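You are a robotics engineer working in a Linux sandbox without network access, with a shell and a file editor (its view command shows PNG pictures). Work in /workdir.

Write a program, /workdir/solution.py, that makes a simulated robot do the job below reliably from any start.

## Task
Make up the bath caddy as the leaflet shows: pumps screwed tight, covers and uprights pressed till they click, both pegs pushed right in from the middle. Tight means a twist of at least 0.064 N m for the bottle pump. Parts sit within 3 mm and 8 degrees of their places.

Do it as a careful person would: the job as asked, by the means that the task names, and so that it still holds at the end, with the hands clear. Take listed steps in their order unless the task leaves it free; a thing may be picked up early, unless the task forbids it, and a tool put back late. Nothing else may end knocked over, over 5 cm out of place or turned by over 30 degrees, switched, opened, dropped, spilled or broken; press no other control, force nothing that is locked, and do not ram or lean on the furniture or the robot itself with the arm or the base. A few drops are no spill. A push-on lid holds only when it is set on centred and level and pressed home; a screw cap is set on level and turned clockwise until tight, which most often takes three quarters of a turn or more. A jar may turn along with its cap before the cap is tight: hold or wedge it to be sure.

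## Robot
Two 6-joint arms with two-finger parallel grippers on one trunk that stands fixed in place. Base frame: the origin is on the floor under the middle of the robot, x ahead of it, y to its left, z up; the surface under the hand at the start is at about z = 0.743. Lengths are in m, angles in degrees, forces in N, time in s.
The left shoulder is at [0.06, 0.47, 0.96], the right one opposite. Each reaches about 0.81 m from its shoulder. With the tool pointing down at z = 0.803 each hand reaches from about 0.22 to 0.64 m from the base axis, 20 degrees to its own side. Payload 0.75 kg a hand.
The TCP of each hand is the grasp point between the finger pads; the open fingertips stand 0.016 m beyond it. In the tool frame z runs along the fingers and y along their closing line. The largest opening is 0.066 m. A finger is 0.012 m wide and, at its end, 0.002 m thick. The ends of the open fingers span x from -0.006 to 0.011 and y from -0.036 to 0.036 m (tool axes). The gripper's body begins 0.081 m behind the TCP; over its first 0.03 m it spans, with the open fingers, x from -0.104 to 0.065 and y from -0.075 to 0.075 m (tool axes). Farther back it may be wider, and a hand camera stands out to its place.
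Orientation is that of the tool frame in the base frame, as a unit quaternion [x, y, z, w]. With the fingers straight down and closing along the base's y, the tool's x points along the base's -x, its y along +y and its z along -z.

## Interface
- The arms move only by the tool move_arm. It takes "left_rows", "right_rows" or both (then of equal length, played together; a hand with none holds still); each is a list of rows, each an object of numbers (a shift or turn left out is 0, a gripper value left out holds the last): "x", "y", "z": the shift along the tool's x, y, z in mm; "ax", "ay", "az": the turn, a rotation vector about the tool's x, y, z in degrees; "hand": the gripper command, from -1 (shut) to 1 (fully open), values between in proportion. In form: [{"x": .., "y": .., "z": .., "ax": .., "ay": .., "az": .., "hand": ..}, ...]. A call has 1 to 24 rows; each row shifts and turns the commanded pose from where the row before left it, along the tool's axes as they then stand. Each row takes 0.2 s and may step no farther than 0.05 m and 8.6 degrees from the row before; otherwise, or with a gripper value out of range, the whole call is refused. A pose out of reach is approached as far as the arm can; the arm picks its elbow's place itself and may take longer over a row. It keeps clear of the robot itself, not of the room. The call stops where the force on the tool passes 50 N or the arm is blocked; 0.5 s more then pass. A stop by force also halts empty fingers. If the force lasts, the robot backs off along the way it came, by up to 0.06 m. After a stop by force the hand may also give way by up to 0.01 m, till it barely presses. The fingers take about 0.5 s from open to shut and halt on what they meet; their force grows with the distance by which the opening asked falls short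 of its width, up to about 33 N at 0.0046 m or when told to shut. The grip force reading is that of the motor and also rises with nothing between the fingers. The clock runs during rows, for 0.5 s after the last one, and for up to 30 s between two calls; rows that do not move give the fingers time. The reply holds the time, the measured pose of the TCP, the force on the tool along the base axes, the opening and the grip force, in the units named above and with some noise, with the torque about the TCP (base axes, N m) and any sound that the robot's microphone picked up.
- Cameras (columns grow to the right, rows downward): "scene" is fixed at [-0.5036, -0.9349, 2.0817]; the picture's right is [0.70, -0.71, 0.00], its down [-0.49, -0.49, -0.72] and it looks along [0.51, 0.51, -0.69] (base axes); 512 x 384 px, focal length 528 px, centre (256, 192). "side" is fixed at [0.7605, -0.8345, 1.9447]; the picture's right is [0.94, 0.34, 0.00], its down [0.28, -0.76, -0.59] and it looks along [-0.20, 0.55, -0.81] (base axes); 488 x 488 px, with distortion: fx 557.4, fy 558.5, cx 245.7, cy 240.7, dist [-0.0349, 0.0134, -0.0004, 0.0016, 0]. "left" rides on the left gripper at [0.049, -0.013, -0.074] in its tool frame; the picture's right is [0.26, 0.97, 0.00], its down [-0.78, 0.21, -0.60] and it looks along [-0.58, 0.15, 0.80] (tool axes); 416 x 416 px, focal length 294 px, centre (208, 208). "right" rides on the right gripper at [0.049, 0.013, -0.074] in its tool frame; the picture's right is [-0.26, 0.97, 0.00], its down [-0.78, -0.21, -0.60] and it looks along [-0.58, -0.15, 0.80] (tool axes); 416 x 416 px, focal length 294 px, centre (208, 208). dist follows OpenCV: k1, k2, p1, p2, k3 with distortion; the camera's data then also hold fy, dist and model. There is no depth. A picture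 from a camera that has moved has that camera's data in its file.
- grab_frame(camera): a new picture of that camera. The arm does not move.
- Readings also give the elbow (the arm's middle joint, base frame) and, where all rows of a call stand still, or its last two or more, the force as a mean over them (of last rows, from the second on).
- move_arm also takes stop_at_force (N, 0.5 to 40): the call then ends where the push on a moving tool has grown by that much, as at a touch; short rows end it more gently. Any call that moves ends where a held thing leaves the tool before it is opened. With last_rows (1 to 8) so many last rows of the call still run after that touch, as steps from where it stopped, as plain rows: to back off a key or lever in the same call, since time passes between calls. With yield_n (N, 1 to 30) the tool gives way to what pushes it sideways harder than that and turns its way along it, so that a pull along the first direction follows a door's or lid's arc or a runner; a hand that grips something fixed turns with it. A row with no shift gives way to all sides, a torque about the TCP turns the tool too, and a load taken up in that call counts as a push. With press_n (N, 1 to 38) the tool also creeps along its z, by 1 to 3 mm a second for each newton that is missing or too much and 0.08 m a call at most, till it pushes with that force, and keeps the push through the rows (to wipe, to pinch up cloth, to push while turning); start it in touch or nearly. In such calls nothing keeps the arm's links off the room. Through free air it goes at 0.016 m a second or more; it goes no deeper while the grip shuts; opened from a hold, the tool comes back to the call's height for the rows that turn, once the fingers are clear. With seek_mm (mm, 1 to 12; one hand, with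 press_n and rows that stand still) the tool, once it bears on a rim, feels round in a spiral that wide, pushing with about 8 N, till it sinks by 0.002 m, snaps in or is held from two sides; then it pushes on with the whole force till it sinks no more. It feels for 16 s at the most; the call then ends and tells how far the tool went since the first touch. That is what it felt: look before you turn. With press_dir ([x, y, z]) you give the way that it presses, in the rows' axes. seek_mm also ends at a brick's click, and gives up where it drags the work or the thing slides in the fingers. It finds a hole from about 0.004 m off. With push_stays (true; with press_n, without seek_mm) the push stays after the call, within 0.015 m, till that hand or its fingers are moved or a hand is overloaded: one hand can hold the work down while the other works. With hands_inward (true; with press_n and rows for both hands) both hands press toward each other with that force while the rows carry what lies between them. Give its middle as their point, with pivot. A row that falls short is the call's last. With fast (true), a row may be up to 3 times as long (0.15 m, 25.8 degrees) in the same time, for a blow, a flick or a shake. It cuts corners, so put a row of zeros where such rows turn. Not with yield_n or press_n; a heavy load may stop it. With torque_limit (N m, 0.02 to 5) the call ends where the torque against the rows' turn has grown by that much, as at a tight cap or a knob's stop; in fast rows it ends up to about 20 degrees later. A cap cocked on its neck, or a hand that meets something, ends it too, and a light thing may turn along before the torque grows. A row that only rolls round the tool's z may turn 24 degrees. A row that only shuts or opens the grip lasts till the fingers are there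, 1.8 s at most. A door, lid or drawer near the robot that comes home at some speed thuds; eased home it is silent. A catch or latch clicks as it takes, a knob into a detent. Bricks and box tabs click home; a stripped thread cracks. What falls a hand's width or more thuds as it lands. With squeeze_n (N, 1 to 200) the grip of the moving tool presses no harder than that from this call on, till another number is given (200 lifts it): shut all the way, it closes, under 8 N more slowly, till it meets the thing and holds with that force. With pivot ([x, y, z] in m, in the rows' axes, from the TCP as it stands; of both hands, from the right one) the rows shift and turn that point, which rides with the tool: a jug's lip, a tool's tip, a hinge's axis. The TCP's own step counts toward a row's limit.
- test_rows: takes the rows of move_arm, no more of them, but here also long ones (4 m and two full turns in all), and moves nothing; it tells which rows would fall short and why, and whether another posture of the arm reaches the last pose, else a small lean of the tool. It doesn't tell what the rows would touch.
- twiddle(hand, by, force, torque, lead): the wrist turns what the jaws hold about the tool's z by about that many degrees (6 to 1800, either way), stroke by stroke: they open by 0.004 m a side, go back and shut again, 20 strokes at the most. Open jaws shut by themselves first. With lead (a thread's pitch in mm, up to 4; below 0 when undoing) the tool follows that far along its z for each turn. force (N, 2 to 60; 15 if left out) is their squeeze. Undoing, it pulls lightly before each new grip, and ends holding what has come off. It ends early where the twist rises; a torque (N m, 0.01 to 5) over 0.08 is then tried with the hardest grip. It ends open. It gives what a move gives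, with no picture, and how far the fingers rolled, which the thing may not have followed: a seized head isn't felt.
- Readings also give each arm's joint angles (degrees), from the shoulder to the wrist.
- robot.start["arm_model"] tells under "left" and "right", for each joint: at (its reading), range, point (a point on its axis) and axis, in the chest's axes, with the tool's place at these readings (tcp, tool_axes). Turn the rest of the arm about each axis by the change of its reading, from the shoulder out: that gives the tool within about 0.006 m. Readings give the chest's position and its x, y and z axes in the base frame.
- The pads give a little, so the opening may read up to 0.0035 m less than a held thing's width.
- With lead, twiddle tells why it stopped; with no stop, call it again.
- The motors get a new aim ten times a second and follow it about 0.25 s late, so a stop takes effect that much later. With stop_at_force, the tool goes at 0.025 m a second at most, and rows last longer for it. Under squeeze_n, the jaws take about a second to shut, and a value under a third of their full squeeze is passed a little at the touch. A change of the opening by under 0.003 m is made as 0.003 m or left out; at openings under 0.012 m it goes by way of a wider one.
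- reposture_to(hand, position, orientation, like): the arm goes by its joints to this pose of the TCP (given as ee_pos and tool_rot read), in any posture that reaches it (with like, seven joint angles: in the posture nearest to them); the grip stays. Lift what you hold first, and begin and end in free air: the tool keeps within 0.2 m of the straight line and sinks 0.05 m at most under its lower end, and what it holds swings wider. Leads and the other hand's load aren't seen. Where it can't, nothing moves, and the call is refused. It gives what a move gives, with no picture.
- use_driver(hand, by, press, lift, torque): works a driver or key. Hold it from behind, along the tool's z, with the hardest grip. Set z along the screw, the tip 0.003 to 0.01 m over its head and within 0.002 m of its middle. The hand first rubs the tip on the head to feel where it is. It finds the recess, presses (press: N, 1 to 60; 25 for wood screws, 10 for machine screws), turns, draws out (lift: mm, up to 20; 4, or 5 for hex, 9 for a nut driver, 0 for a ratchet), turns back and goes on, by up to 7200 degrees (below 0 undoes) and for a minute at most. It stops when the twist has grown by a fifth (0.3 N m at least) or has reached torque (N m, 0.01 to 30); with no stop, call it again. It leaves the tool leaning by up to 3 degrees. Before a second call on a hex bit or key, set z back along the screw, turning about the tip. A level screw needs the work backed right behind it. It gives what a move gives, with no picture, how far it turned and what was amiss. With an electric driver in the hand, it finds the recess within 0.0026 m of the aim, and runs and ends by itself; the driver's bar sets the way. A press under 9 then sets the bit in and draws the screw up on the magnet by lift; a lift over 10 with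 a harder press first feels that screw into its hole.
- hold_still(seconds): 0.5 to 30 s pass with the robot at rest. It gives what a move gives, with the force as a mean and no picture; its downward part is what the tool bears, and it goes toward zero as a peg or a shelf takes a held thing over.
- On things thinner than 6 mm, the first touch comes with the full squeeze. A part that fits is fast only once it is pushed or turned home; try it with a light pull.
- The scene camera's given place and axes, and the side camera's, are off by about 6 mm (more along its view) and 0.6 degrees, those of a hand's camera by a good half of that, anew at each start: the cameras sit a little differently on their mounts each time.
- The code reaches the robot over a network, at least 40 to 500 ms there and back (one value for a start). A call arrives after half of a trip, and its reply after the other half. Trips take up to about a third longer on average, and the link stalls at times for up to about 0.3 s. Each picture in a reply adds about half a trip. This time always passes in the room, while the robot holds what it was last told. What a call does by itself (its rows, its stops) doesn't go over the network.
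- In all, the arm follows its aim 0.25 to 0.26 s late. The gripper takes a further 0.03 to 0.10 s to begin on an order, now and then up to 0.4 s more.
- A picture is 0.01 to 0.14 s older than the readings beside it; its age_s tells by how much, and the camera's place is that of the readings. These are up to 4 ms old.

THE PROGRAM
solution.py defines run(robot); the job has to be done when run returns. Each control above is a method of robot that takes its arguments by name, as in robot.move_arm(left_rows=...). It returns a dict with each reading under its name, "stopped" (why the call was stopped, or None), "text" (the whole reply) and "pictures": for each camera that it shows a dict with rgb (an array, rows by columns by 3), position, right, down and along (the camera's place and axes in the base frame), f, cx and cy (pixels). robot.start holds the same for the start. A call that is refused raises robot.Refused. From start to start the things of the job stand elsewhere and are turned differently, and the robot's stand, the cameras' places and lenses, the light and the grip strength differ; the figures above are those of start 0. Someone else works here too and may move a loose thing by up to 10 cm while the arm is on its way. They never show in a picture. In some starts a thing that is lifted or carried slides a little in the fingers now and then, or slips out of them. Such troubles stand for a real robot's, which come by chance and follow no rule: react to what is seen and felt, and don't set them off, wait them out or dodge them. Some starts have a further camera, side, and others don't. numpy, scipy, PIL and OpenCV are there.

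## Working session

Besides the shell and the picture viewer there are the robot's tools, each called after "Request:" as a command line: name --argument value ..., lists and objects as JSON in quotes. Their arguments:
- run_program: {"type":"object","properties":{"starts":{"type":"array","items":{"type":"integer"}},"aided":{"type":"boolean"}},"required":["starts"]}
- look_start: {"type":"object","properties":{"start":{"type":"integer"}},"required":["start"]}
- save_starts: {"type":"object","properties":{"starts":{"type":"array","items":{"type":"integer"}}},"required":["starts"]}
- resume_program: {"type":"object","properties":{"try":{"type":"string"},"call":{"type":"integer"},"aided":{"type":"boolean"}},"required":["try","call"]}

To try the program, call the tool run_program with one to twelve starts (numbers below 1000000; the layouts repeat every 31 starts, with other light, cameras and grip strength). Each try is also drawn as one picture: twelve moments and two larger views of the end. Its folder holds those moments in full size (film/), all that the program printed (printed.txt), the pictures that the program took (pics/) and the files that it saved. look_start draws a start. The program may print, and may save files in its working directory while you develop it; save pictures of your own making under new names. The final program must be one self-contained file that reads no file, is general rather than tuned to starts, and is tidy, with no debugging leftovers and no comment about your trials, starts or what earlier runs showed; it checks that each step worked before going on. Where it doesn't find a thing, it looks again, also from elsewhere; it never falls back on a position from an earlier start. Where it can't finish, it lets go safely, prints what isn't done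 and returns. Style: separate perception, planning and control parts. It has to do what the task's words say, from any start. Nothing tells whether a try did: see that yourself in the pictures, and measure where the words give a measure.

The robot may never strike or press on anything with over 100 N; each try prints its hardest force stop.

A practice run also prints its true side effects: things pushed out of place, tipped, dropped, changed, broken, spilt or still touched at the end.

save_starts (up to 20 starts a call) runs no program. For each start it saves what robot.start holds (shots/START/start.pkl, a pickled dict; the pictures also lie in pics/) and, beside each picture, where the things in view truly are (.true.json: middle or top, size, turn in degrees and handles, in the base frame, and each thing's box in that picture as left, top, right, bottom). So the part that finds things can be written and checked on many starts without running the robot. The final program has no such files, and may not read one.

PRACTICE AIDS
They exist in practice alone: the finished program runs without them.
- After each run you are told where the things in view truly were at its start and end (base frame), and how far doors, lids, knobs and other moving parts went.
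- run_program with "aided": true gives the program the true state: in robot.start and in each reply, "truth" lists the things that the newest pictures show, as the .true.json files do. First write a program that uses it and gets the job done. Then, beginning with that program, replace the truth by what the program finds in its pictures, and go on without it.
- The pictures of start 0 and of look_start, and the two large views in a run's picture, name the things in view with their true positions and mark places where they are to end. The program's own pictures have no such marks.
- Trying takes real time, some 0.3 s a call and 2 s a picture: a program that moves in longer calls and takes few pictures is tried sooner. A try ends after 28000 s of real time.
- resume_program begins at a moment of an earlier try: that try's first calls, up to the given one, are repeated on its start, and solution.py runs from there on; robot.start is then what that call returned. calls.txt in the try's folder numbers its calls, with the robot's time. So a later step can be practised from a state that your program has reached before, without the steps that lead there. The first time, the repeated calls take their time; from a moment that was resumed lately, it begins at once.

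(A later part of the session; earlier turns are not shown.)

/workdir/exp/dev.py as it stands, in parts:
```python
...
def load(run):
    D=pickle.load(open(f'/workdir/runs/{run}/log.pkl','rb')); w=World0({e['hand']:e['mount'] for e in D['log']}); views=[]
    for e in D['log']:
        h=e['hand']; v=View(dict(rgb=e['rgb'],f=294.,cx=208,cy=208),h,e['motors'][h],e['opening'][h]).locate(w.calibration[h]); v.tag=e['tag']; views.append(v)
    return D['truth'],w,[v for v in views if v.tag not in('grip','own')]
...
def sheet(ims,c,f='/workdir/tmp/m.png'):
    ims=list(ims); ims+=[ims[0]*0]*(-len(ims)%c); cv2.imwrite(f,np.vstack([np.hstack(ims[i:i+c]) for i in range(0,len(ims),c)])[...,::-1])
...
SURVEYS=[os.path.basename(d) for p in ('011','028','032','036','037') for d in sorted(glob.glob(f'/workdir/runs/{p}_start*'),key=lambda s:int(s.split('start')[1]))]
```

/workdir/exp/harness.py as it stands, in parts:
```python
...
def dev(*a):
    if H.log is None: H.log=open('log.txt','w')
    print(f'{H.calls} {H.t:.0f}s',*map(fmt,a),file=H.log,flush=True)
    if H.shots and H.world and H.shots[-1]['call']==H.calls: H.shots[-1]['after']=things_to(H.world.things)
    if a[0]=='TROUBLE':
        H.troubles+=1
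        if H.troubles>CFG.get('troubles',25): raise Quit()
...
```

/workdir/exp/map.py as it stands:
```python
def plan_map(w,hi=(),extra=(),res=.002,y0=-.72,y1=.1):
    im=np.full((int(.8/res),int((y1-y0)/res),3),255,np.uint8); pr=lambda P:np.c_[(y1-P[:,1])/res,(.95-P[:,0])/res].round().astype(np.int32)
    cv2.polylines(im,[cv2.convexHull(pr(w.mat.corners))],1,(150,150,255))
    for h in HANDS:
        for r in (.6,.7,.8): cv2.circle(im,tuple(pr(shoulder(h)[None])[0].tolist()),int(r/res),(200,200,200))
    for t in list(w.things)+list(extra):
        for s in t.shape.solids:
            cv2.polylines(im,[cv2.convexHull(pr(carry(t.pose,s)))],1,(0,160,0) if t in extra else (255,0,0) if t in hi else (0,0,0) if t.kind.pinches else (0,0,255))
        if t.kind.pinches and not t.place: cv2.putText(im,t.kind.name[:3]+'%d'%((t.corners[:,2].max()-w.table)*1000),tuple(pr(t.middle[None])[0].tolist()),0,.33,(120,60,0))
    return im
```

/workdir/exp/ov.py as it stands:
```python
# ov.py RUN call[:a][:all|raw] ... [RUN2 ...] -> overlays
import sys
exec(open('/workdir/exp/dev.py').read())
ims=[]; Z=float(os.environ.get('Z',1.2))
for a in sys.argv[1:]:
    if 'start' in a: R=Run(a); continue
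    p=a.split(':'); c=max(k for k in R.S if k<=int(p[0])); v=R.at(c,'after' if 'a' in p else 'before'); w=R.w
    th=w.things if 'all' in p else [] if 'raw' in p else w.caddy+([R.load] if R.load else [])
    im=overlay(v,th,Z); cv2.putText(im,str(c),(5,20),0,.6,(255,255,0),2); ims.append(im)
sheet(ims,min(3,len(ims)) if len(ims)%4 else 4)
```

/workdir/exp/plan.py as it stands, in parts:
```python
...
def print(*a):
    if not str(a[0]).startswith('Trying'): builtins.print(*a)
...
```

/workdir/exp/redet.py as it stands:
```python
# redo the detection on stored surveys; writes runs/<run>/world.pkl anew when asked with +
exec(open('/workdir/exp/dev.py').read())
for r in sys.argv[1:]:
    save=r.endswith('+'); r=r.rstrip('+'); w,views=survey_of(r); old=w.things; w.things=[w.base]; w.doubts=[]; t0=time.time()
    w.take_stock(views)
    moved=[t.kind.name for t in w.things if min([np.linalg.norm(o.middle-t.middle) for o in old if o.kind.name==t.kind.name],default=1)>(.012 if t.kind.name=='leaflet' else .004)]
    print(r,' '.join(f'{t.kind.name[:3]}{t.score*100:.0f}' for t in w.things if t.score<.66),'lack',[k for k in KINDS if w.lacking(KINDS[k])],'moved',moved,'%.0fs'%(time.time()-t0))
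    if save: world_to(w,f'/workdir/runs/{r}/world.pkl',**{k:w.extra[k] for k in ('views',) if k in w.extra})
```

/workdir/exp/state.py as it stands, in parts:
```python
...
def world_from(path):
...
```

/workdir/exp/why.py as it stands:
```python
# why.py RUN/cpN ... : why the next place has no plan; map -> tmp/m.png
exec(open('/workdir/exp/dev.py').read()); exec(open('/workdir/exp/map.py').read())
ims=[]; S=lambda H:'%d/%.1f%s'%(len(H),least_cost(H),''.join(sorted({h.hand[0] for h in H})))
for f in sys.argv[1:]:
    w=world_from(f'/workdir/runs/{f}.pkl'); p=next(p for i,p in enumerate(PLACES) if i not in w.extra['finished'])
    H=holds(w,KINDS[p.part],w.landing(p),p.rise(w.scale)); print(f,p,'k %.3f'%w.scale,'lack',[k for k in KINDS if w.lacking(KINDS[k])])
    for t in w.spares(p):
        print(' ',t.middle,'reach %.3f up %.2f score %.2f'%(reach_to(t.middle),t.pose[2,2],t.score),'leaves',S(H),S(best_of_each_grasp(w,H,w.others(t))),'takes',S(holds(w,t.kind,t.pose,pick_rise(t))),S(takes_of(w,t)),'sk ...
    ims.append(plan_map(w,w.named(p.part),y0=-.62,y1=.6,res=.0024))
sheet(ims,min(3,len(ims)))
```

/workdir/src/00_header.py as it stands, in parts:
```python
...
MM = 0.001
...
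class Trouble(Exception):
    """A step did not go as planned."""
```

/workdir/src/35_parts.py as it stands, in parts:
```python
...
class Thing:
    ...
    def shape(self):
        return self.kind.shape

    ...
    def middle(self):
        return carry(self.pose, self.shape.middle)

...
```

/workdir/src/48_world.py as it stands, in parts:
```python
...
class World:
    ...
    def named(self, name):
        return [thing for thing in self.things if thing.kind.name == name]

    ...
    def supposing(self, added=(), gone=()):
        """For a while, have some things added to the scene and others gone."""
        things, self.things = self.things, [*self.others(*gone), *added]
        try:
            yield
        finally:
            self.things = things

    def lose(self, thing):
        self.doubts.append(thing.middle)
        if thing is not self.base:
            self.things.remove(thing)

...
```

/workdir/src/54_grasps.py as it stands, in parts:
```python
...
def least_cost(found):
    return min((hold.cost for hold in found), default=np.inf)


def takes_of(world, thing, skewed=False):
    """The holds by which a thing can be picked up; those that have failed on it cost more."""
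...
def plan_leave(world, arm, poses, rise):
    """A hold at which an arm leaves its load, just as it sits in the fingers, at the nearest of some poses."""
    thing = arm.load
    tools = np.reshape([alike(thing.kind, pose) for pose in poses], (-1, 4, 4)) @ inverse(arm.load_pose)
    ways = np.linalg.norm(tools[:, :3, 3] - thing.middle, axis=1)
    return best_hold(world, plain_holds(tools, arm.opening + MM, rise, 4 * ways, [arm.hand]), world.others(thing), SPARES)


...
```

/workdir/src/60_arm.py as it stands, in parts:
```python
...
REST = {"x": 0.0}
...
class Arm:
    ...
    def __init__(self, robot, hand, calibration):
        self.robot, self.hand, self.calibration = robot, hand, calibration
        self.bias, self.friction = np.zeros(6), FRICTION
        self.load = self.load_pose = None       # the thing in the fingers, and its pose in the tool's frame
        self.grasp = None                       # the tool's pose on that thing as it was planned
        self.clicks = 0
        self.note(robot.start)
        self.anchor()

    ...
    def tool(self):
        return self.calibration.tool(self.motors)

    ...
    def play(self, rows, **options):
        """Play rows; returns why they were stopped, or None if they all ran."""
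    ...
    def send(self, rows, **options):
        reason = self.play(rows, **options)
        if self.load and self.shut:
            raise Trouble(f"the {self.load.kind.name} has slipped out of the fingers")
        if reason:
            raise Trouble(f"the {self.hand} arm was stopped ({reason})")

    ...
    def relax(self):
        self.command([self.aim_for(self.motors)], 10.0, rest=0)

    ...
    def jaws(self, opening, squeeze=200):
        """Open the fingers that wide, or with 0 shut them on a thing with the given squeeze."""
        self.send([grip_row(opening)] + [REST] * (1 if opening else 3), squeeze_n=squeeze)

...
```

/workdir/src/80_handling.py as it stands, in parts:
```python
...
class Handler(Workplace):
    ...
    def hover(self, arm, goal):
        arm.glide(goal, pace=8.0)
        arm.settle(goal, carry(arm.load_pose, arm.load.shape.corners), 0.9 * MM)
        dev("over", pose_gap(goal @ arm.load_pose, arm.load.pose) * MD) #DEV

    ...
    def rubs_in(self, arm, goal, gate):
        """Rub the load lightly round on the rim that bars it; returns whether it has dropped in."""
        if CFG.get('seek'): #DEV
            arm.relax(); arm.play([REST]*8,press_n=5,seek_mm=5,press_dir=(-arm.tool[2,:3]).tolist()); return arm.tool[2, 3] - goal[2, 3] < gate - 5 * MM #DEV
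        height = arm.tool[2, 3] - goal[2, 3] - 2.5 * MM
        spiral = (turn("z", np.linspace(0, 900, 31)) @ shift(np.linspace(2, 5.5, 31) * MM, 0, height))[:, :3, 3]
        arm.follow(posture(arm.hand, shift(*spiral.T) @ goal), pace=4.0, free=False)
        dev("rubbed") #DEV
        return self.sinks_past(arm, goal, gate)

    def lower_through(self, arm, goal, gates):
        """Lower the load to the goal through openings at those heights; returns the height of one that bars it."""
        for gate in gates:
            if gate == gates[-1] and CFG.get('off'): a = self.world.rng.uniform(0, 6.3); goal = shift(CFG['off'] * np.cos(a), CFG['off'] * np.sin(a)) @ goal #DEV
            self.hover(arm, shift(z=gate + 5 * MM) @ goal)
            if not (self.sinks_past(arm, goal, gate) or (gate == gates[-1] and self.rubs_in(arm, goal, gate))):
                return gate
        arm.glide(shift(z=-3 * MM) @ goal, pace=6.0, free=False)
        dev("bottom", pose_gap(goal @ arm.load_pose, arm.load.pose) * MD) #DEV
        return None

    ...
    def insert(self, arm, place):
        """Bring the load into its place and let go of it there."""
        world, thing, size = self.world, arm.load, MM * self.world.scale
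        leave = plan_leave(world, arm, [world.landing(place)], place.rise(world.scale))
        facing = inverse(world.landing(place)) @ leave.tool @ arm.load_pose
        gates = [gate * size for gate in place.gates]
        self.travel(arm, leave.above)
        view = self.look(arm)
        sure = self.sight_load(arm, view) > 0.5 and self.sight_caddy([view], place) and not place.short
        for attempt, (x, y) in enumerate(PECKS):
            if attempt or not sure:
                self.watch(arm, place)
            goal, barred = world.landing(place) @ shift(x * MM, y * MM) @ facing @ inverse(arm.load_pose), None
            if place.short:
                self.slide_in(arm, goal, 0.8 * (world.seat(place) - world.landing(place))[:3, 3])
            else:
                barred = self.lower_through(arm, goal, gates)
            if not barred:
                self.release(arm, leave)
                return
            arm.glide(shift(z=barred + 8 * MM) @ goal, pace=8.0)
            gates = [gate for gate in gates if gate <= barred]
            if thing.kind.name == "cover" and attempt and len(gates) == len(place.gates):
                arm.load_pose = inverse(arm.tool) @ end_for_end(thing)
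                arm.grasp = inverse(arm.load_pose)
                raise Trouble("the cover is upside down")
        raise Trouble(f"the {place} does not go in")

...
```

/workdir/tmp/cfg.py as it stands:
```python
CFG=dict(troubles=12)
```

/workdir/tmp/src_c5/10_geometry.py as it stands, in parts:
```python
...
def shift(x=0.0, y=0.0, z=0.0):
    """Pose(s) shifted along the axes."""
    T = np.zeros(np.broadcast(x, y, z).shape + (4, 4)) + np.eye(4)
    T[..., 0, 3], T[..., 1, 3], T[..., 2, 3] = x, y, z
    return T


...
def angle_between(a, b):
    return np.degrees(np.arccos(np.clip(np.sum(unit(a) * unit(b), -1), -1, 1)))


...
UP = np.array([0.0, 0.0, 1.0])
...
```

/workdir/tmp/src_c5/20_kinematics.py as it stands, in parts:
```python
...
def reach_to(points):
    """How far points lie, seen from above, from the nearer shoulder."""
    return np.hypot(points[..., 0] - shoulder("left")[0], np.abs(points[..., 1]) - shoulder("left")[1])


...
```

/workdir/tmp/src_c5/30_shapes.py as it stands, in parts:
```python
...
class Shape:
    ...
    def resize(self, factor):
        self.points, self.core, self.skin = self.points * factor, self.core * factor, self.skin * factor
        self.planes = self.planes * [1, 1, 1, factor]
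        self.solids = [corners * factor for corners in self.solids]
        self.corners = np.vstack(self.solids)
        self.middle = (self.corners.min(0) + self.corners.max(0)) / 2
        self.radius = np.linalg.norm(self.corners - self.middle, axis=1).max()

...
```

```bash
cd /workdir && export OMP_NUM_THREADS=1; tools/ed <<'E'
rep('60_arm','''        if self.load and self.shut:
            raise Trouble(f"the {self.load.kind.name} has slipped out of the fingers")
''','''        if self.load and (self.shut or "left the tool" in str(reason)):
            self.lost, self.load = self.load, None
            self.jaws(self.opening + 10 * MM)       # the fingers may have shut on something else
            raise Trouble(f"the {self.lost.kind.name} has slipped out of the fingers")
''','''        self.clicks = 0
''','''        self.lost = None                        # a load that has slipped out
        self.clicks = 0
''')
rep('90_task','''            thing = arm.load
            if thing and arm.shut:
                arm.load = None
                world.lose(thing)
''','''            if arm.lost:
                world.lose(arm.lost)
                arm.lost = None
''')
rep('80_handling','''        for gate in gates:
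            if gate == gates[-1] and CFG.get('off'): a = self.world.rng.uniform(0, 6.3); goal = shift(CFG['off'] * np.cos(a), CFG['off'] * np.sin(a)) @ goal #DEV
            self.hover(arm, shift(z=gate + 5 * MM) @ goal)
''','''        for passed, gate in zip((None, *gates), gates):
            self.hover(arm, shift(z=gate + 5 * MM) @ goal)
            if passed and arm.tool[2, 3] - goal[2, 3] > gate + 8.5 * MM:    # it has only slid up between the pads
                return passed
''','''        if CFG.get('seek'): #DEV
            arm.relax(); arm.play([REST]*8,press_n=5,seek_mm=5,press_dir=(-arm.tool[2,:3]).tolist()); return arm.tool[2, 3] - goal[2, 3] < gate - 5 * MM #DEV
''','','''"cover" and attempt and len(gates)''','''"cover" and len(gates)''')
E
cat tools/plans; cat exp/plan*.py | head -80; ls exp; tools/brief 037_start54 30; grep -a -A3 DRAG runs/037_start54/log.txt | cut -c1-130 | head -20
```

```text
#!/bin/bash
cd /workdir; export OMP_NUM_THREADS=1; printf "%s\n" "$@" | xargs -P2 -n1 python exp/plan.py 2>&1 | sed -E 's/ (tok|soa|bot|pum|cov|upr|han|peg):[LR][0-9]+(\/[0-9]+)?( |$)/ /g; s/ (tok|soa|bot|pum|cov|upr|han|peg):[LR][0-9]+(\/[0-9]+)?( |$)/ /g' | cut -c1-260
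exec(open('/workdir/exp/dev.py').read())
for f in sorted(glob.glob('/workdir/src/[5-9]*.py')): exec(compile(open(f).read(),f,'exec'))
run_=sys.argv[1]; w=world_from(f'/workdir/runs/{run_}/world.pkl'); out=run_+':'; t0=time.time(); TRIES=4
w.base.pose=max(w.base.pose@turn("z",[0,180]),key=lambda p:p[0,0]-p[1,0])
def tilt(h): return '%.0f'%angle_between(h.tool[:3,2],-UP)
def say(s):
    global out; out+=s
def dev(*a):
    if a[0]=='TROUBLE' and not out.endswith(str(a[1])): say(' !'+str(a[1]))
def checkpoint(j,t): say(' '+str(t).split()[-1][:3])
class A: pass
class Dry(Job):
    def __init__(s): s.world=w; s.setbacks=(Trouble,); s.finished=set(); s.arms={h:A() for h in HANDS}; A.clicks=0; s.under_way=None
    def tidy_up(s): pass
    def search(s): say(' STUCK'); world_to(w,f'/workdir/tmp/stuck_{run_}.pkl'); raise StopIteration
    def carry_out(s,m,place=None):
        say((':' if place else ' ['+m.thing.kind.name+']')+f"{m.take.hand[0].upper()}{tilt(m.take)}"+(f"({m.take.cost:.0f}/{m.cost:.0f})" if m.cost>6 else ''))
        m.thing.pose=m.destination; m.thing.rest=min(m.thing.kind.rests,key=lambda r:abs(r.attitude[2,2]-m.destination[2,2])); return A if place and m.final else None
    def drag(s,t,d): say(' DRAG(%s %d)'%(t.kind.name,len(d.tools))); t.pose=d.outcome
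    def inspect(s,*a): return True
    def screw_tight(s,t): h,x=plan_stroke(w,t); say(f'/{x:.0f}' if x<320 else ''); t.pose=w.seat(t.place); return True
    def press_home(s,t): h=plan_press(w,t); say(f'/{tilt(h)}' if h.tool[2,2]>-.99 else ''); return True
    def squeeze_home(s,t): t.pose=w.seat(t.place); h=plan_squeeze(w,t); say(f'/{tilt(h)}' if h.tool[2,2]>-.99 else ''); return True
    def complete(s,p):
        try: return Job.complete(s,p)
        except StopIteration:
            for t in w.loose:
                if t.kind.name==p.part: say(fmt3(t.middle)); t.place=p; t.pose=w.seat(p); break
            s.finished.add(p); return True
fmt3=lambda p:'(%.2f,%.2f,%.2f)'%tuple(p)
import builtins
def print(*a):
    if not str(a[0]).startswith('Trying'): builtins.print(*a)
Dry().make_up_caddy()
print(out,'t%.0f'%(time.time()-t0))
arm0.py
basefit.py
blue.py
colours.py
core0.py
cov.py
crops.py
ctl.py
ctl2.py
cv1.py
det.py
dev.py
dry.py
e1.py
e2.py
e3.py
e4.py
e5.py
e6.py
e7.py
e8.py
errfit.py
fake.py
grip.py
grip2.py
harness.py
kin.py
lab.py
leaf.py
lvq.py
map.py
mat.py
mkcp.py
om.py
ortho.py
ov.py
pickviews.py
plan.py
poe.py
pv.py
pv2.py
px.py
redet.py
shapefit.py
show.py
state.py
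t0.py
t1.py
t2.py
t3.py
why.py
x1.py
x2.py
740 1660s ===== front right pump cpu 172 real 1495
757 1693s MOVE pump left 6 final cost 1.43 2.28 at [516.6 508 744.5] tilt 46.0 q [25 49 88 -50 67 134]
820 1840s    >> stopped in row 1 (right hand): the held thing left the tool
821 1841s TROUBLE the right arm was stopped (stopped in row 1 (right hand): the held thing left the tool; the commanded pose is no
1067 2358s ===== right upright cpu 204 real 2179
1019 2247s MOVE upright right 173 final cost 1.68 5.51 at [655.8 -324.1 738.9] tilt 15.0 q [6 54 65 15 52 121]
1067 2358s TROUBLE search
1132 2507s TROUBLE search
1199 2654s TROUBLE search
1266 2803s TROUBLE search
1330 2944s TROUBLE search
1395 3091s TROUBLE search
1462 3247s TROUBLE search
1528 3398s TROUBLE search
1593 3542s ===== right upright cpu 346 real 2998
1593 3542s TROUBLE search
1659 3696s TROUBLE search
1725 3851s TROUBLE search
1790 3998s TROUBLE search
151 340s DRAG upright right tilt 12.2 [614.7 -199.4 763.8] [-96 72 0 0 -0 -0]
155 356s sight upright 0.94 [0.4 0]
156 360s dragged [3 0.6 0.4 0.2 -0.6 -0.1]
160 379s dragged [-0.2 -0.8 -9.1 -0.1 0 -0]
193 444s DRAG upright right tilt 16.2 [615.4 -174.1 763.8] [-96 216 0 0 0 -0]
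195 452s sight upright 0.92 [0.5 0.1]
196 455s dragged [2.8 2.1 0.6 0.5 -0.8 -0.1]
199 470s dragged [0.6 0.7 -5.4 0.1 -0.4 0.1]
235 547s DRAG upright right tilt 20.0 [617.7 -154.5 763.8] [-96 216 0 -0 -0 -0]
239 563s sight upright 0.93 [1 0.1]
240 566s dragged [3.7 1.5 0.8 0.2 -0.6 0.1]
243 581s dragged [-0.2 0.4 -6.7 -0.1 -0.2 -0]
279 660s DRAG upright right tilt 24.3 [615.4 -125.4 763.7] [-96 168 0 0 -0 0]
283 675s sight upright 0.93 [0.5 0]
284 678s dragged [4.2 1.7 1.1 0.4 -1 -0]
286 690s dragged [1.3 1.7 -4 0.3 -0.6 0.1]
```

```bash
cd /workdir && export OMP_NUM_THREADS=1; python exp/why.py 037_start54/world 037_start54/cp1067; cp tmp/m.png tmp/m0.png; python exp/ov.py 037_start54 155:raw 195:raw 283:raw; python -c "
import cv2,numpy as np
a,b=cv2.imread('tmp/m0.png'),cv2.imread('tmp/m.png'); b=cv2.resize(b,(a.shape[1],a.shape[1]//3)); cv2.imwrite('tmp/m.png',np.vstack([a,b]))"; grep -a -A3 DRAG runs/0{2[0-9],3[0-6]}*/log.txt | grep -av sight | cut -c6-130 | head -40
```

```text
030_start14/log.txt:903 1771s DRAG upright right tilt 36.1 [642.5 -95.6 771.9] [-128 -32 0 -0 0 0]
030_start14/log.txt-908 1784s dragged [0.9 1 -1.1 0.1 -0.6 0.3]
030_start14/log.txt-911 1796s dragged [-0 -0.4 -6.2 -0.1 0 -0.1]

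031_start15/log.txt:1106 2244s DRAG upright right tilt 22.9 [691 -316.6 768.1] [-72 -264 0 -0 0 -0]
031_start15/log.txt-1110 2263s dragged [1.3 -0.5 0.5 0.2 -0.7 -0.3]
031_start15/log.txt-1113 2278s dragged [3.6 1.7 -0.8 -0.3 -0.9 0.3]

036_start23/log.txt:932 1972s DRAG upright right tilt 12.1 [614.3 -199.4 763.2] [-96 72 0 -0 0 -0]
036_start23/log.txt-935 1988s dragged [3.4 0.5 0.1 0.5 -0.7 0]
036_start23/log.txt-939 2006s dragged [-8.8 18.6 -0.2 1.5 -0.5 1.5]

036_start26/log.txt:829 1624s DRAG upright right tilt 26.8 [690.3 -270.4 762.6] [-48 -168 0 -0 -0 -0]
036_start26/log.txt-833 1641s dragged [4.2 0.4 1.8 0.3 -0.9 -0.1]
036_start26/log.txt-836 1654s dragged [6 7.4 0.4 0.3 -1.6 0.7]Traceback (most recent call last):
  File "/workdir/exp/why.py", line 5, in <module>
    w=world_from(f'/workdir/runs/{f}.pkl'); p=next(p for i,p in enumerate(PLACES) if i not in w.extra['finished'])
                                              ~~~~^^^^^^^^^^^^^^^^^^^^^^^^^^^^^^^^^^^^^^^^^^^^^^^^^^^^^^^^^^^^^^^^
  File "/workdir/exp/why.py", line 5, in <genexpr>
    w=world_from(f'/workdir/runs/{f}.pkl'); p=next(p for i,p in enumerate(PLACES) if i not in w.extra['finished'])
                                                                                              ~~~~~~~^^^^^^^^^^^^
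KeyError: 'finished'
```

View /workdir/tmp/m.png

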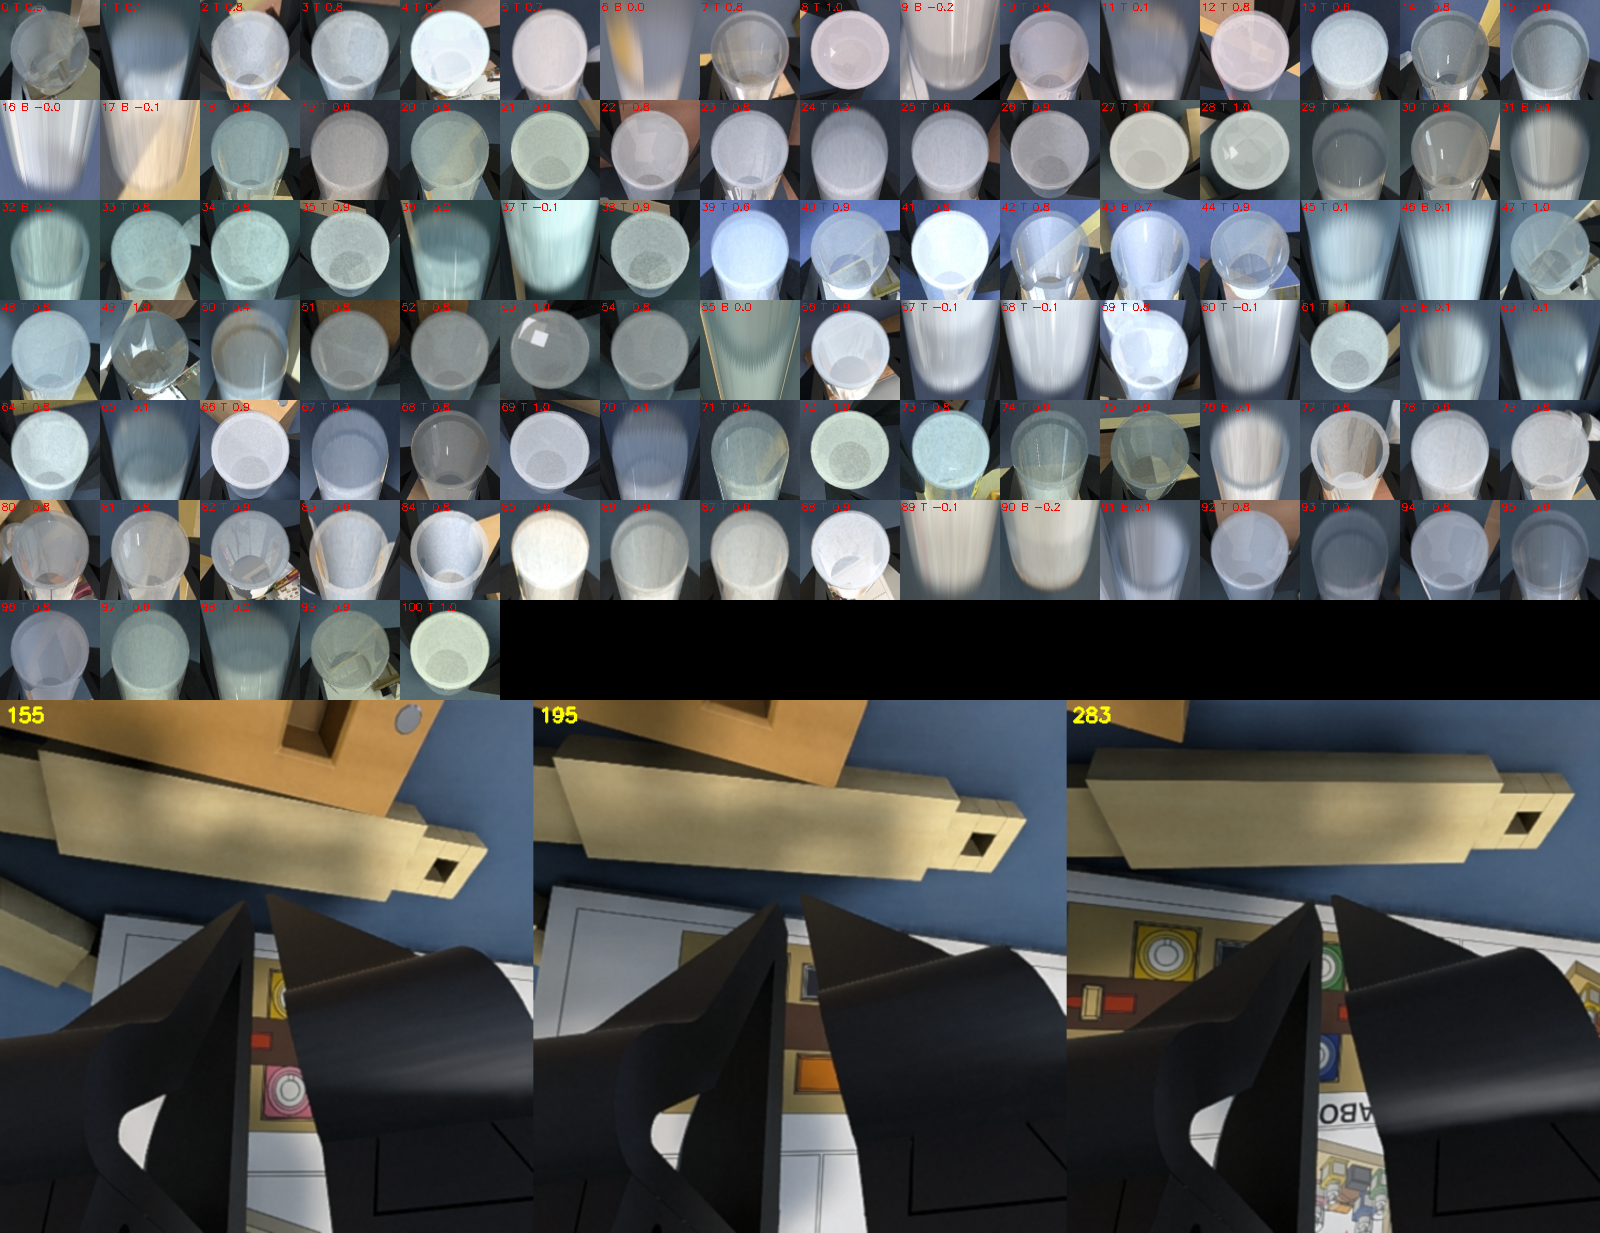

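```bash
cd /workdir && export OMP_NUM_THREADS=1; (sed 's/$/+/' tmp/surveys.txt | xargs -P2 -n3 python exp/redet.py > tmp/redet.txt 2>&1); cat > exp/hard.py <<'E'
exec(open('/workdir/exp/dev.py').read())
for r in sys.argv[1:]:
    w=world_from(f'/workdir/runs/{r}/world.pkl')
    for t in w.loose:
        with w.supposing(gone=[o for o in w.loose+[w.base] if o is not t]):
            c=least_cost(takes_of(w,t))
            if c>6:
                S=takes_of(w,t,True); h=min(S,key=lambda h:h.cost,default=None)
                print(r[9:],t.kind.name,t.middle[:2],'reach %.3f rest %d plain %.1f skew %.1f'%(reach_to(t.middle),t.kind.rests.index(t.rest),c,least_cost(S)),'roll %.0f tilt %.0f w %.0f'%(np.degrees(np.arcsin(h.tool[2,1])),angle_between(h.tool[:3,2],-UP),h.width*1000) if h else '',flush=True)
E
cat tmp/surveys.txt | xargs -P2 -n18 python exp/hard.py | sort -n > tmp/hard.txt
```

```text
Still running in the background as job /tmp/bash_jobs.1000/c1229188bd31 (pid 10037).
```

```bash
cd /workdir && cat tmp/hard.txt; cat src/20_kinematics.py | sed -n 1,120p; cat src/50_paths.py | sed -n 1,62p
```

```text
3 upright [ 0.66 -0.2 ] reach 0.659 rest 0 plain 6.9 skew 7.9 roll -0 tilt 15 w 24
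4 upright [ 0.66 -0.28] reach 0.628 rest 0 plain inf skew 10.6 roll 6 tilt 16 w 42
6 black soap [ 0.72 -0.12] reach 0.750 rest 0 plain inf skew 11.3 roll 10 tilt 62 w 34
6 pump [0.61 0.14] reach 0.643 rest 2 plain 8.0 skew 9.0 roll -14 tilt 14 w 4
6 upright [ 0.75 -0.36] reach 0.697 rest 0 plain inf skew inf 
7 upright [ 0.61 -0.13] reach 0.641 rest 0 plain inf skew inf 
8 orange soap [ 0.74 -0.29] reach 0.706 rest 0 plain inf skew 6.2 roll 7 tilt 46 w 51
8 pink bottle [0.66 0.02] reach 0.749 rest 0 plain inf skew 8.0 roll -5 tilt 61 w 21
8 upright [ 0.66 -0.19] reach 0.661 rest 0 plain inf skew inf 
14 upright [ 0.63 -0.05] reach 0.712 rest 0 plain inf skew inf 
15 pump [0.66 0.15] reach 0.683 rest 1 plain 6.0 skew 7.0 roll -30 tilt 30 w 4
15 upright [ 0.69 -0.32] reach 0.653 rest 0 plain inf skew inf 
17 upright [ 0.69 -0.14] reach 0.713 rest 0 plain inf skew inf 
19 upright [ 0.74 -0.36] reach 0.686 rest 2 plain inf skew 12.2 roll 26 tilt 41 w 28
21 upright [ 0.7  -0.26] reach 0.671 rest 0 plain inf skew inf 
23 upright [ 0.61 -0.2 ] reach 0.617 rest 0 plain 8.0 skew 9.0 roll -0 tilt 15 w 25
24 pump [0.45 0.28] reach 0.434 rest 1 plain 6.3 skew 7.3 roll 31 tilt 35 w 4
25 orange soap [ 0.74 -0.22] reach 0.727 rest 0 plain inf skew 7.2 roll -5 tilt 61 w 56
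25 pump [0.44 0.45] reach 0.378 rest 1 plain 6.9 skew 7.9 roll 31 tilt 35 w 4
26 upright [ 0.69 -0.27] reach 0.663 rest 0 plain inf skew 8.4 roll 1 tilt 29 w 39
29 orange soap [ 0.69 -0.09] reach 0.737 rest 0 plain inf skew inf 
30 black soap [ 0.76 -0.26] reach 0.730 rest 0 plain inf skew 7.3 roll 5 tilt 61 w 50
37 black soap [ 0.72 -0.12] reach 0.750 rest 0 plain inf skew 10.7 roll 10 tilt 62 w 34
37 pump [0.61 0.15] reach 0.642 rest 2 plain 9.9 skew 10.9 roll -17 tilt 17 w 4
37 upright [ 0.75 -0.36] reach 0.696 rest 0 plain inf skew inf 
49 pump [0.47 0.28] reach 0.456 rest 1 plain 6.1 skew 7.1 roll 30 tilt 34 w 5
54 upright [ 0.61 -0.2 ] reach 0.617 rest 0 plain inf skew 10.1 roll -1 tilt 29 w 30
# ======================================================================================================
# Arm model
# ======================================================================================================

UPPER_ARM = (0.05955, 0.3)
FOREARM = 0.3
WRIST_TO_TCP = 0.1997
JOINT_AXES = "zyyxyx"
LINKS = (shift(), shift(), shift(UPPER_ARM[0], 0, UPPER_ARM[1]) @ turn("y", -90), shift(FOREARM), shift(), shift(),
         shift(WRIST_TO_TCP) @ turn("y", 90))
JOINT_SIGNS = {"left": np.array([-1, 1, 1, -1, 1, -1]), "right": np.ones(6)}


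def shoulder(hand):
    return np.array([0.06, 0.47 * SIDE[hand], 0.96])


def reach_to(points):
    """How far points lie, seen from above, from the nearer shoulder."""
    return np.hypot(points[..., 0] - shoulder("left")[0], np.abs(points[..., 1]) - shoulder("left")[1])


def nearer_hand(point):
    return "left" if point[1] > 0 else "right"


def link_frames(hand, q, errors=(np.eye(4),) * 6):
    """The frames in which the six joints turn, then the tool's, for one posture or many."""
    q = np.asarray(q, float)
    T, frames = shift(*shoulder(hand)), []
    for i, axis in enumerate(JOINT_AXES):
        frames.append(T @ (LINKS[i] @ errors[i]))
        T = frames[-1] @ turn(axis, q[..., i])
    return frames + [T @ LINKS[6]]


def forward(hand, q):
    return link_frames(hand, q)[-1]


def joint_axes(hand, q):
    """A point on each joint's axis, the axes' directions, and the tool's pose."""
    frames = link_frames(hand, q)
    points = np.array([frame[:3, 3] for frame in frames[:6]])
    axes = np.array([frame[:3, "xyz".index(axis)] for frame, axis in zip(frames, JOINT_AXES)])
    return points, axes, frames[6]


def jacobian(hand, q):
    """The tool's shift (m) and turn (rad) in the base frame for a degree of each joint."""
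    points, axes, tool = joint_axes(hand, q)
    return np.radians(np.vstack([np.cross(axes, tool[:3, 3] - points).T, axes.T]))


def pose_gap(A, B):
    """The shift and the turn, in the base frame, that take pose A to pose B."""
    return np.r_[B[:3, 3] - A[:3, 3], unscrew(B @ inverse(A))[3:]]


def joint_step(hand, q, A, B):
    """The small change of posture q that moves the tool from A to B."""
    return np.linalg.lstsq(jacobian(hand, q), pose_gap(A, B), rcond=1e-3)[0]


def posture(hand, T):
    """Joint angles, elbow up, for tool pose(s); NaN where out of reach."""
    upper = np.hypot(*UPPER_ARM)
    crank = np.degrees(np.arctan2(*UPPER_ARM))
    wrist = T[..., :3, 3] - T[..., :3, 2] * WRIST_TO_TCP - shoulder(hand)
    span = np.linalg.norm(wrist, axis=-1)
    with np.errstate(invalid="ignore"):
        rise = np.arccos((upper ** 2 + span ** 2 - FOREARM ** 2) / (2 * upper * span))
        bend = np.arccos((upper ** 2 + FOREARM ** 2 - span ** 2) / (2 * upper * FOREARM))
    q0 = heading(wrist)
    q1 = np.degrees(np.arctan2(np.hypot(wrist[..., 0], wrist[..., 1]), wrist[..., 2]) - rise) - crank
    q2 = 180 - np.degrees(bend) + crank
    M = turn("y", 90 - q1 - q2) @ turn("z", -q0) @ T @ turn("y", -90)
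    q3 = np.degrees(np.arctan2(M[..., 1, 0], -M[..., 2, 0]))
    q4 = np.degrees(np.arccos(np.clip(M[..., 0, 0], -1, 1)))
    q5 = np.degrees(np.arctan2(M[..., 0, 1], M[..., 0, 2]))
    return np.stack([q0, q1, q2, q3, q4, q5], -1)


def joint_margin(q):
    """Degrees by which postures stay clear of the joint stops, a straight elbow and a straight wrist."""
    low = np.array([-150, -70, 25, -168, 16, -168])
    high = np.array([150, 67, 165, 168, 118, 168])
    return np.nan_to_num(np.minimum(q - low, high - q).min(-1), nan=-99.0)


def steps_between(hand, postures):
    """The shifts (mm) and turns (degrees), along the tool's own axes, from each posture to the next."""
    poses = forward(hand, postures)
    steps = inverse(poses[:-1]) @ poses[1:]
    return steps[:, :3, 3] / MM, Rotation.from_matrix(steps[:, :3, :3]).as_rotvec(degrees=True)


def measure_path(hand, postures, stride, twist):
    """A path's postures, close together, and how far along each is in steps of stride mm or twist degrees."""
    count = len(postures)
    postures = respace(postures, np.arange(count), np.linspace(0, count - 1, (count - 1) * (60 // count + 2) + 1))
    shifts, turns = (np.linalg.norm(steps, axis=1) for steps in steps_between(hand, postures))
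    swings = np.maximum(turns, 0.7 * np.abs(np.diff(postures, axis=0)).max(1))
    return postures, np.r_[0, np.cumsum(np.maximum(shifts / stride, swings / twist) + 1e-9)]


def droop(hand, q):
    """Degrees by which the arm's own weight pulls its soft joints from their command."""
    points, axes, tool = joint_axes(hand, q)
    fore = points[3] - points[2]
    links = ((0.8, (points[1] + points[2]) / 2), (0.32, points[2] + 0.35 * fore), (0.41, points[2] + 0.85 * fore),
             (0.12, points[3] + 0.05 * tool[:3, 2]), (0.45, points[3] + 0.11 * tool[:3, 2] - 0.02 * tool[:3, 0]))
    torque = np.zeros(6)
    for count, (mass, centre) in enumerate(links, 2):
        torque[:count] += np.sum(axes * np.cross(centre - points, -9.81 * mass * UP), 1)[:count]
    return torque * [0, 0.17, 0.15, 1.0, 0.6, 0]


def pose_from(position, axes):
    T = shift(*position)
# ======================================================================================================
# Planning: clearance, routes and viewpoints
# ======================================================================================================

FULL_OPENING = 0.066
FINGER = skin(finger_solids(0.0)[1::2], 8)
BODY_SOLIDS = [block((-30, 27), 160, (-103, -67)), block((33, 73), 70, (-103, -61)),
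               block((-109, -30), 52, (-135, -80)), block(70, 80, (-225, -103))]
GRIPPER_BODY = skin(BODY_SOLIDS, 22)
TRUNK = solid("trunk", block((-200, 170), 1240, (0, 835)), block((-200, 80), 400, (0, 2000)),
              *(drum(170, -160, 40, 8) + shoulder(hand) / MM for hand in HANDS))
FAR_SIDE = solid("far side of the table", block((700, 1200), 1600, (0, 1060)))
AMPLE = 0.02


def gripper_points(opening):
    """Points all over the gripper, for one opening or many."""
    sides = np.repeat([0.5, -0.5, 0], [len(FINGER), len(FINGER), len(GRIPPER_BODY)])
    return np.vstack([FINGER, FINGER * [1, -1, 1], GRIPPER_BODY]) + np.multiply.outer(opening, np.outer(sides, [0, 1, 0]))


def room_for_arm(hand, q):
    """The room round an arm's gripper and forearm that the other arm keeps out of."""
    frames = link_frames(hand, q)
    forearm = np.vstack([block(90, 90, (-45, 45)) + (inverse(frames[-1]) @ joint)[:3, 3] / MM for joint in frames[2:4]])
    return solid("arm", block((-125, 90), 190, (-250, -45)), block(80, 150, (-45, 30)), forearm, pose=frames[-1])


def clearance(world, hand, postures, points, obstacles):
    """For each posture, how far the forearm and points that ride with the tool stay from the obstacles.

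    The table's height is known so well that a millimetre over it counts for five.
    """
    frames = link_frames(hand, postures)
    points = carry(frames[-1], points)
    gaps = np.minimum(distance_to(obstacles, points, AMPLE), 5 * (points[..., 2] - world.table)).min(-1)
    forearm = np.linspace(frames[2][..., :3, 3], frames[3][..., :3, 3], 8, axis=-2)
    return np.minimum(gaps, np.minimum(distance_to(obstacles, forearm, 0.07), forearm[..., 2] - world.table).min(-1) - 0.05)


def raised(hand, q, points, height, fold):
    """The posture with the elbow folded further and the shoulder lifted till the points clear the height."""
    q = q + np.array([0, -0.5, 1, 0, 0, 0]) * np.clip(150 - q[2], 0, fold)
    while q[1] > -60 and carry(forward(hand, q), points)[:, 2].min() < height:
        q = q - [0, 2, 0, 0, 0, 0]
    return q


def rounded(hand, corners):
    """Evenly spaced postures through the corners, with the bends smoothed."""
    postures, marks = measure_path(hand, np.array(corners), 15, 5)
    postures = respace(postures, marks, np.linspace(0, marks[-1], int(marks[-1]) + 3))
    for _ in range(3):
        postures[1:-1] = (postures[:-2] + postures[1:-1] + postures[2:]) / 3
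    return postures


def shortfall(world, hand, path, points, obstacles):
    """By how much a path comes nearer to the obstacles than it need, given how near its ends are."""
    gaps = clearance(world, hand, path, points, obstacles)
    ramp = np.arange(len(path)) * 0.003 - 0.003
    return np.max(np.minimum(np.minimum(gaps[0] + ramp, gaps[-1] + ramp[::-1]), 0.9 * AMPLE) - gaps)
```

```bash
cd /workdir && export OMP_NUM_THREADS=1; cat exp/map.py; cat > tmp/a.py <<'E'
exec(open('/workdir/exp/dev.py').read()); exec(open('/workdir/exp/map.py').read())
ims=[]
for r in SURVEYS:
    if int(r[9:]) in (3,4,6,7,8,14,15,17,19,21,23,26):
        w=world_from(f'/workdir/runs/{r}/world.pkl'); im=plan_map(w,w.named('upright'),x0=.36,x1=.86,y0=-.62,y1=.12,res=.0016); cv2.putText(im,r[9:],(3,16),0,.6,(0,0,0),2); ims.append(im)
sheet(ims,4)
E
python tmp/a.py
```

```text
def plan_map(w,hi=(),extra=(),res=.002,y0=-.72,y1=.1):
    im=np.full((int(.8/res),int((y1-y0)/res),3),255,np.uint8); pr=lambda P:np.c_[(y1-P[:,1])/res,(.95-P[:,0])/res].round().astype(np.int32)
    cv2.polylines(im,[cv2.convexHull(pr(w.mat.corners))],1,(150,150,255))
    for h in HANDS:
        for r in (.6,.7,.8): cv2.circle(im,tuple(pr(shoulder(h)[None])[0].tolist()),int(r/res),(200,200,200))
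    for t in list(w.things)+list(extra):
        for s in t.shape.solids:
            cv2.polylines(im,[cv2.convexHull(pr(carry(t.pose,s)))],1,(0,160,0) if t in extra else (255,0,0) if t in hi else (0,0,0) if t.kind.pinches else (0,0,255))
        if t.kind.pinches and not t.place: cv2.putText(im,t.kind.name[:3]+'%d'%((t.corners[:,2].max()-w.table)*1000),tuple(pr(t.middle[None])[0].tolist()),0,.33,(120,60,0))
    return imTraceback (most recent call last):
  File "/workdir/tmp/a.py", line 5, in <module>
    w=world_from(f'/workdir/runs/{r}/world.pkl'); im=plan_map(w,w.named('upright'),x0=.36,x1=.86,y0=-.62,y1=.12,res=.0016); cv2.putText(im,r[9:],(3,16),0,.6,(0,0,0),2); ims.append(im)
                                                     ~~~~~~~~^^^^^^^^^^^^^^^^^^^^^^^^^^^^^^^^^^^^^^^^^^^^^^^^^^^^^^^^^^^^^
TypeError: plan_map() got an unexpected keyword argument 'x0'. Did you mean 'y0'?
```

View /workdir/tmp/m.png

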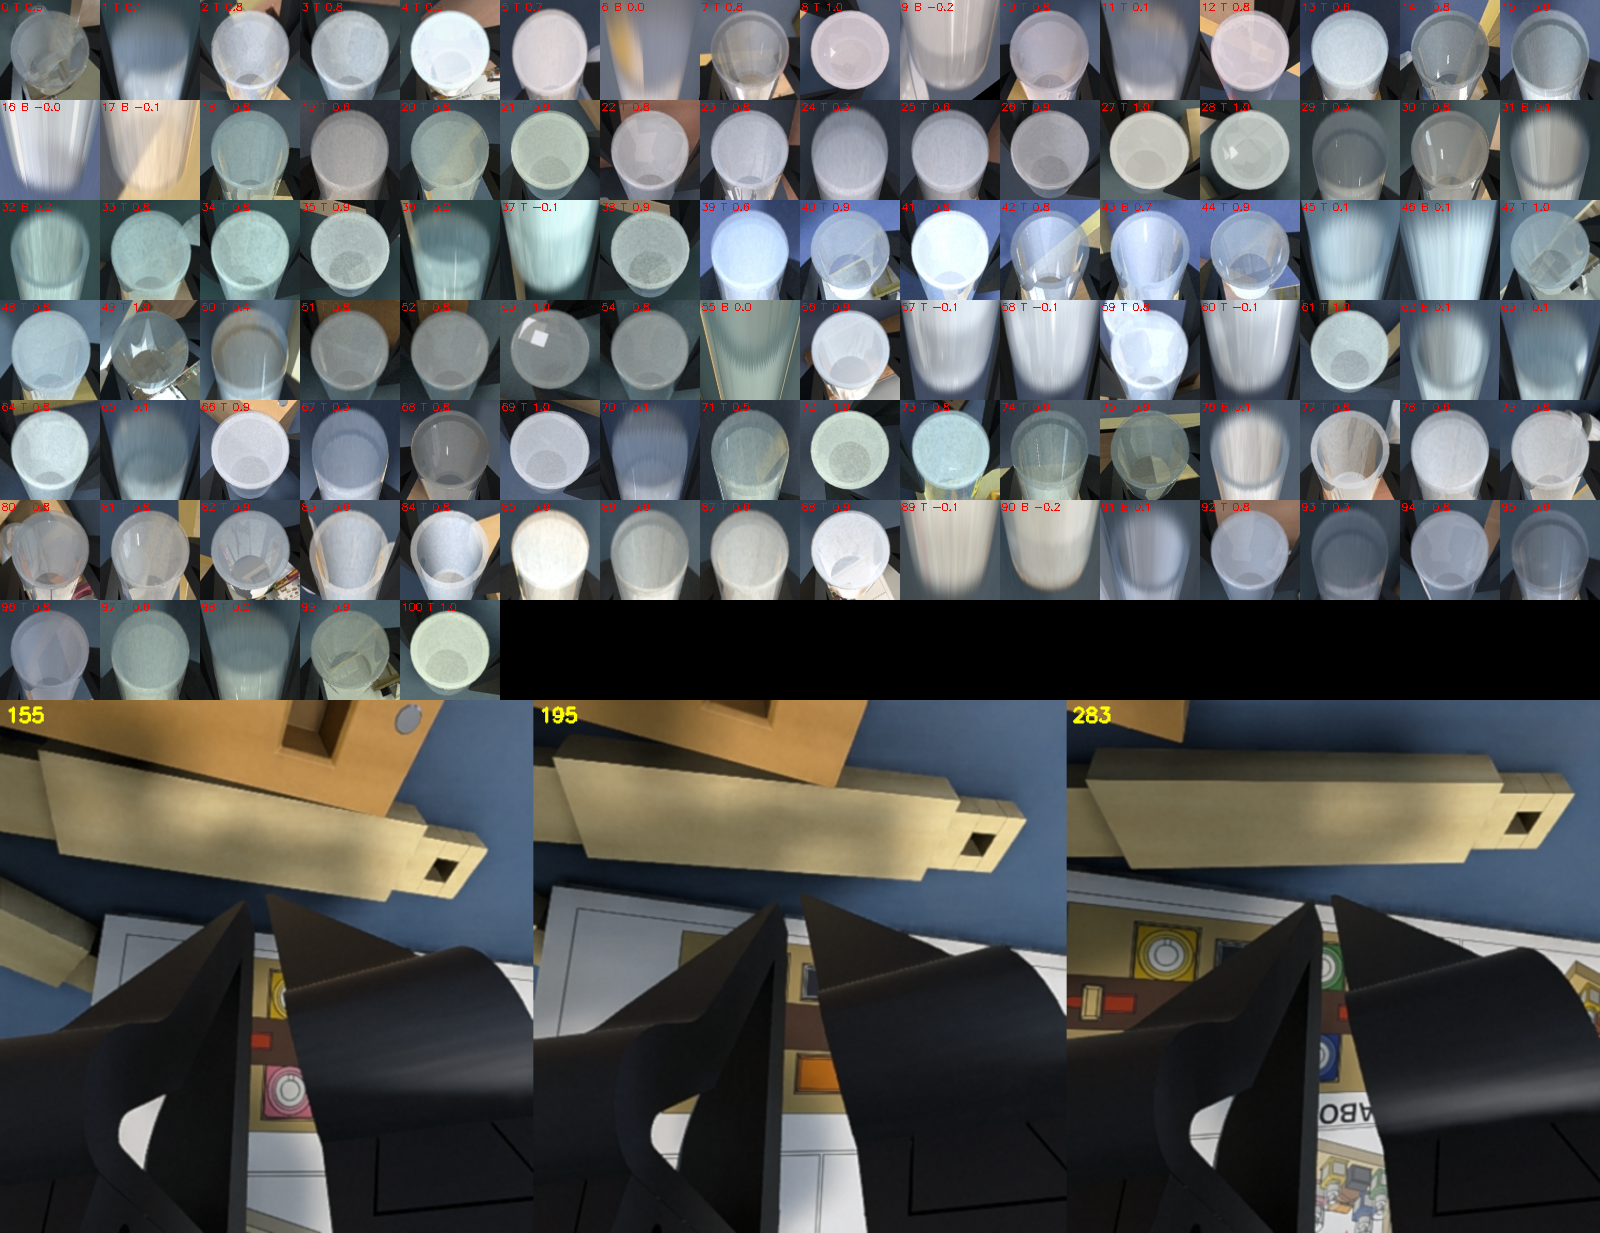

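```bash
cd /workdir && export OMP_NUM_THREADS=1; rm tmp/m.png; sed -i 's/x0=.36,x1=.86,//; s/res=.0016);/res=.0018)[50:320].copy();/' tmp/a.py; python tmp/a.py
```

```text
(no output)
```

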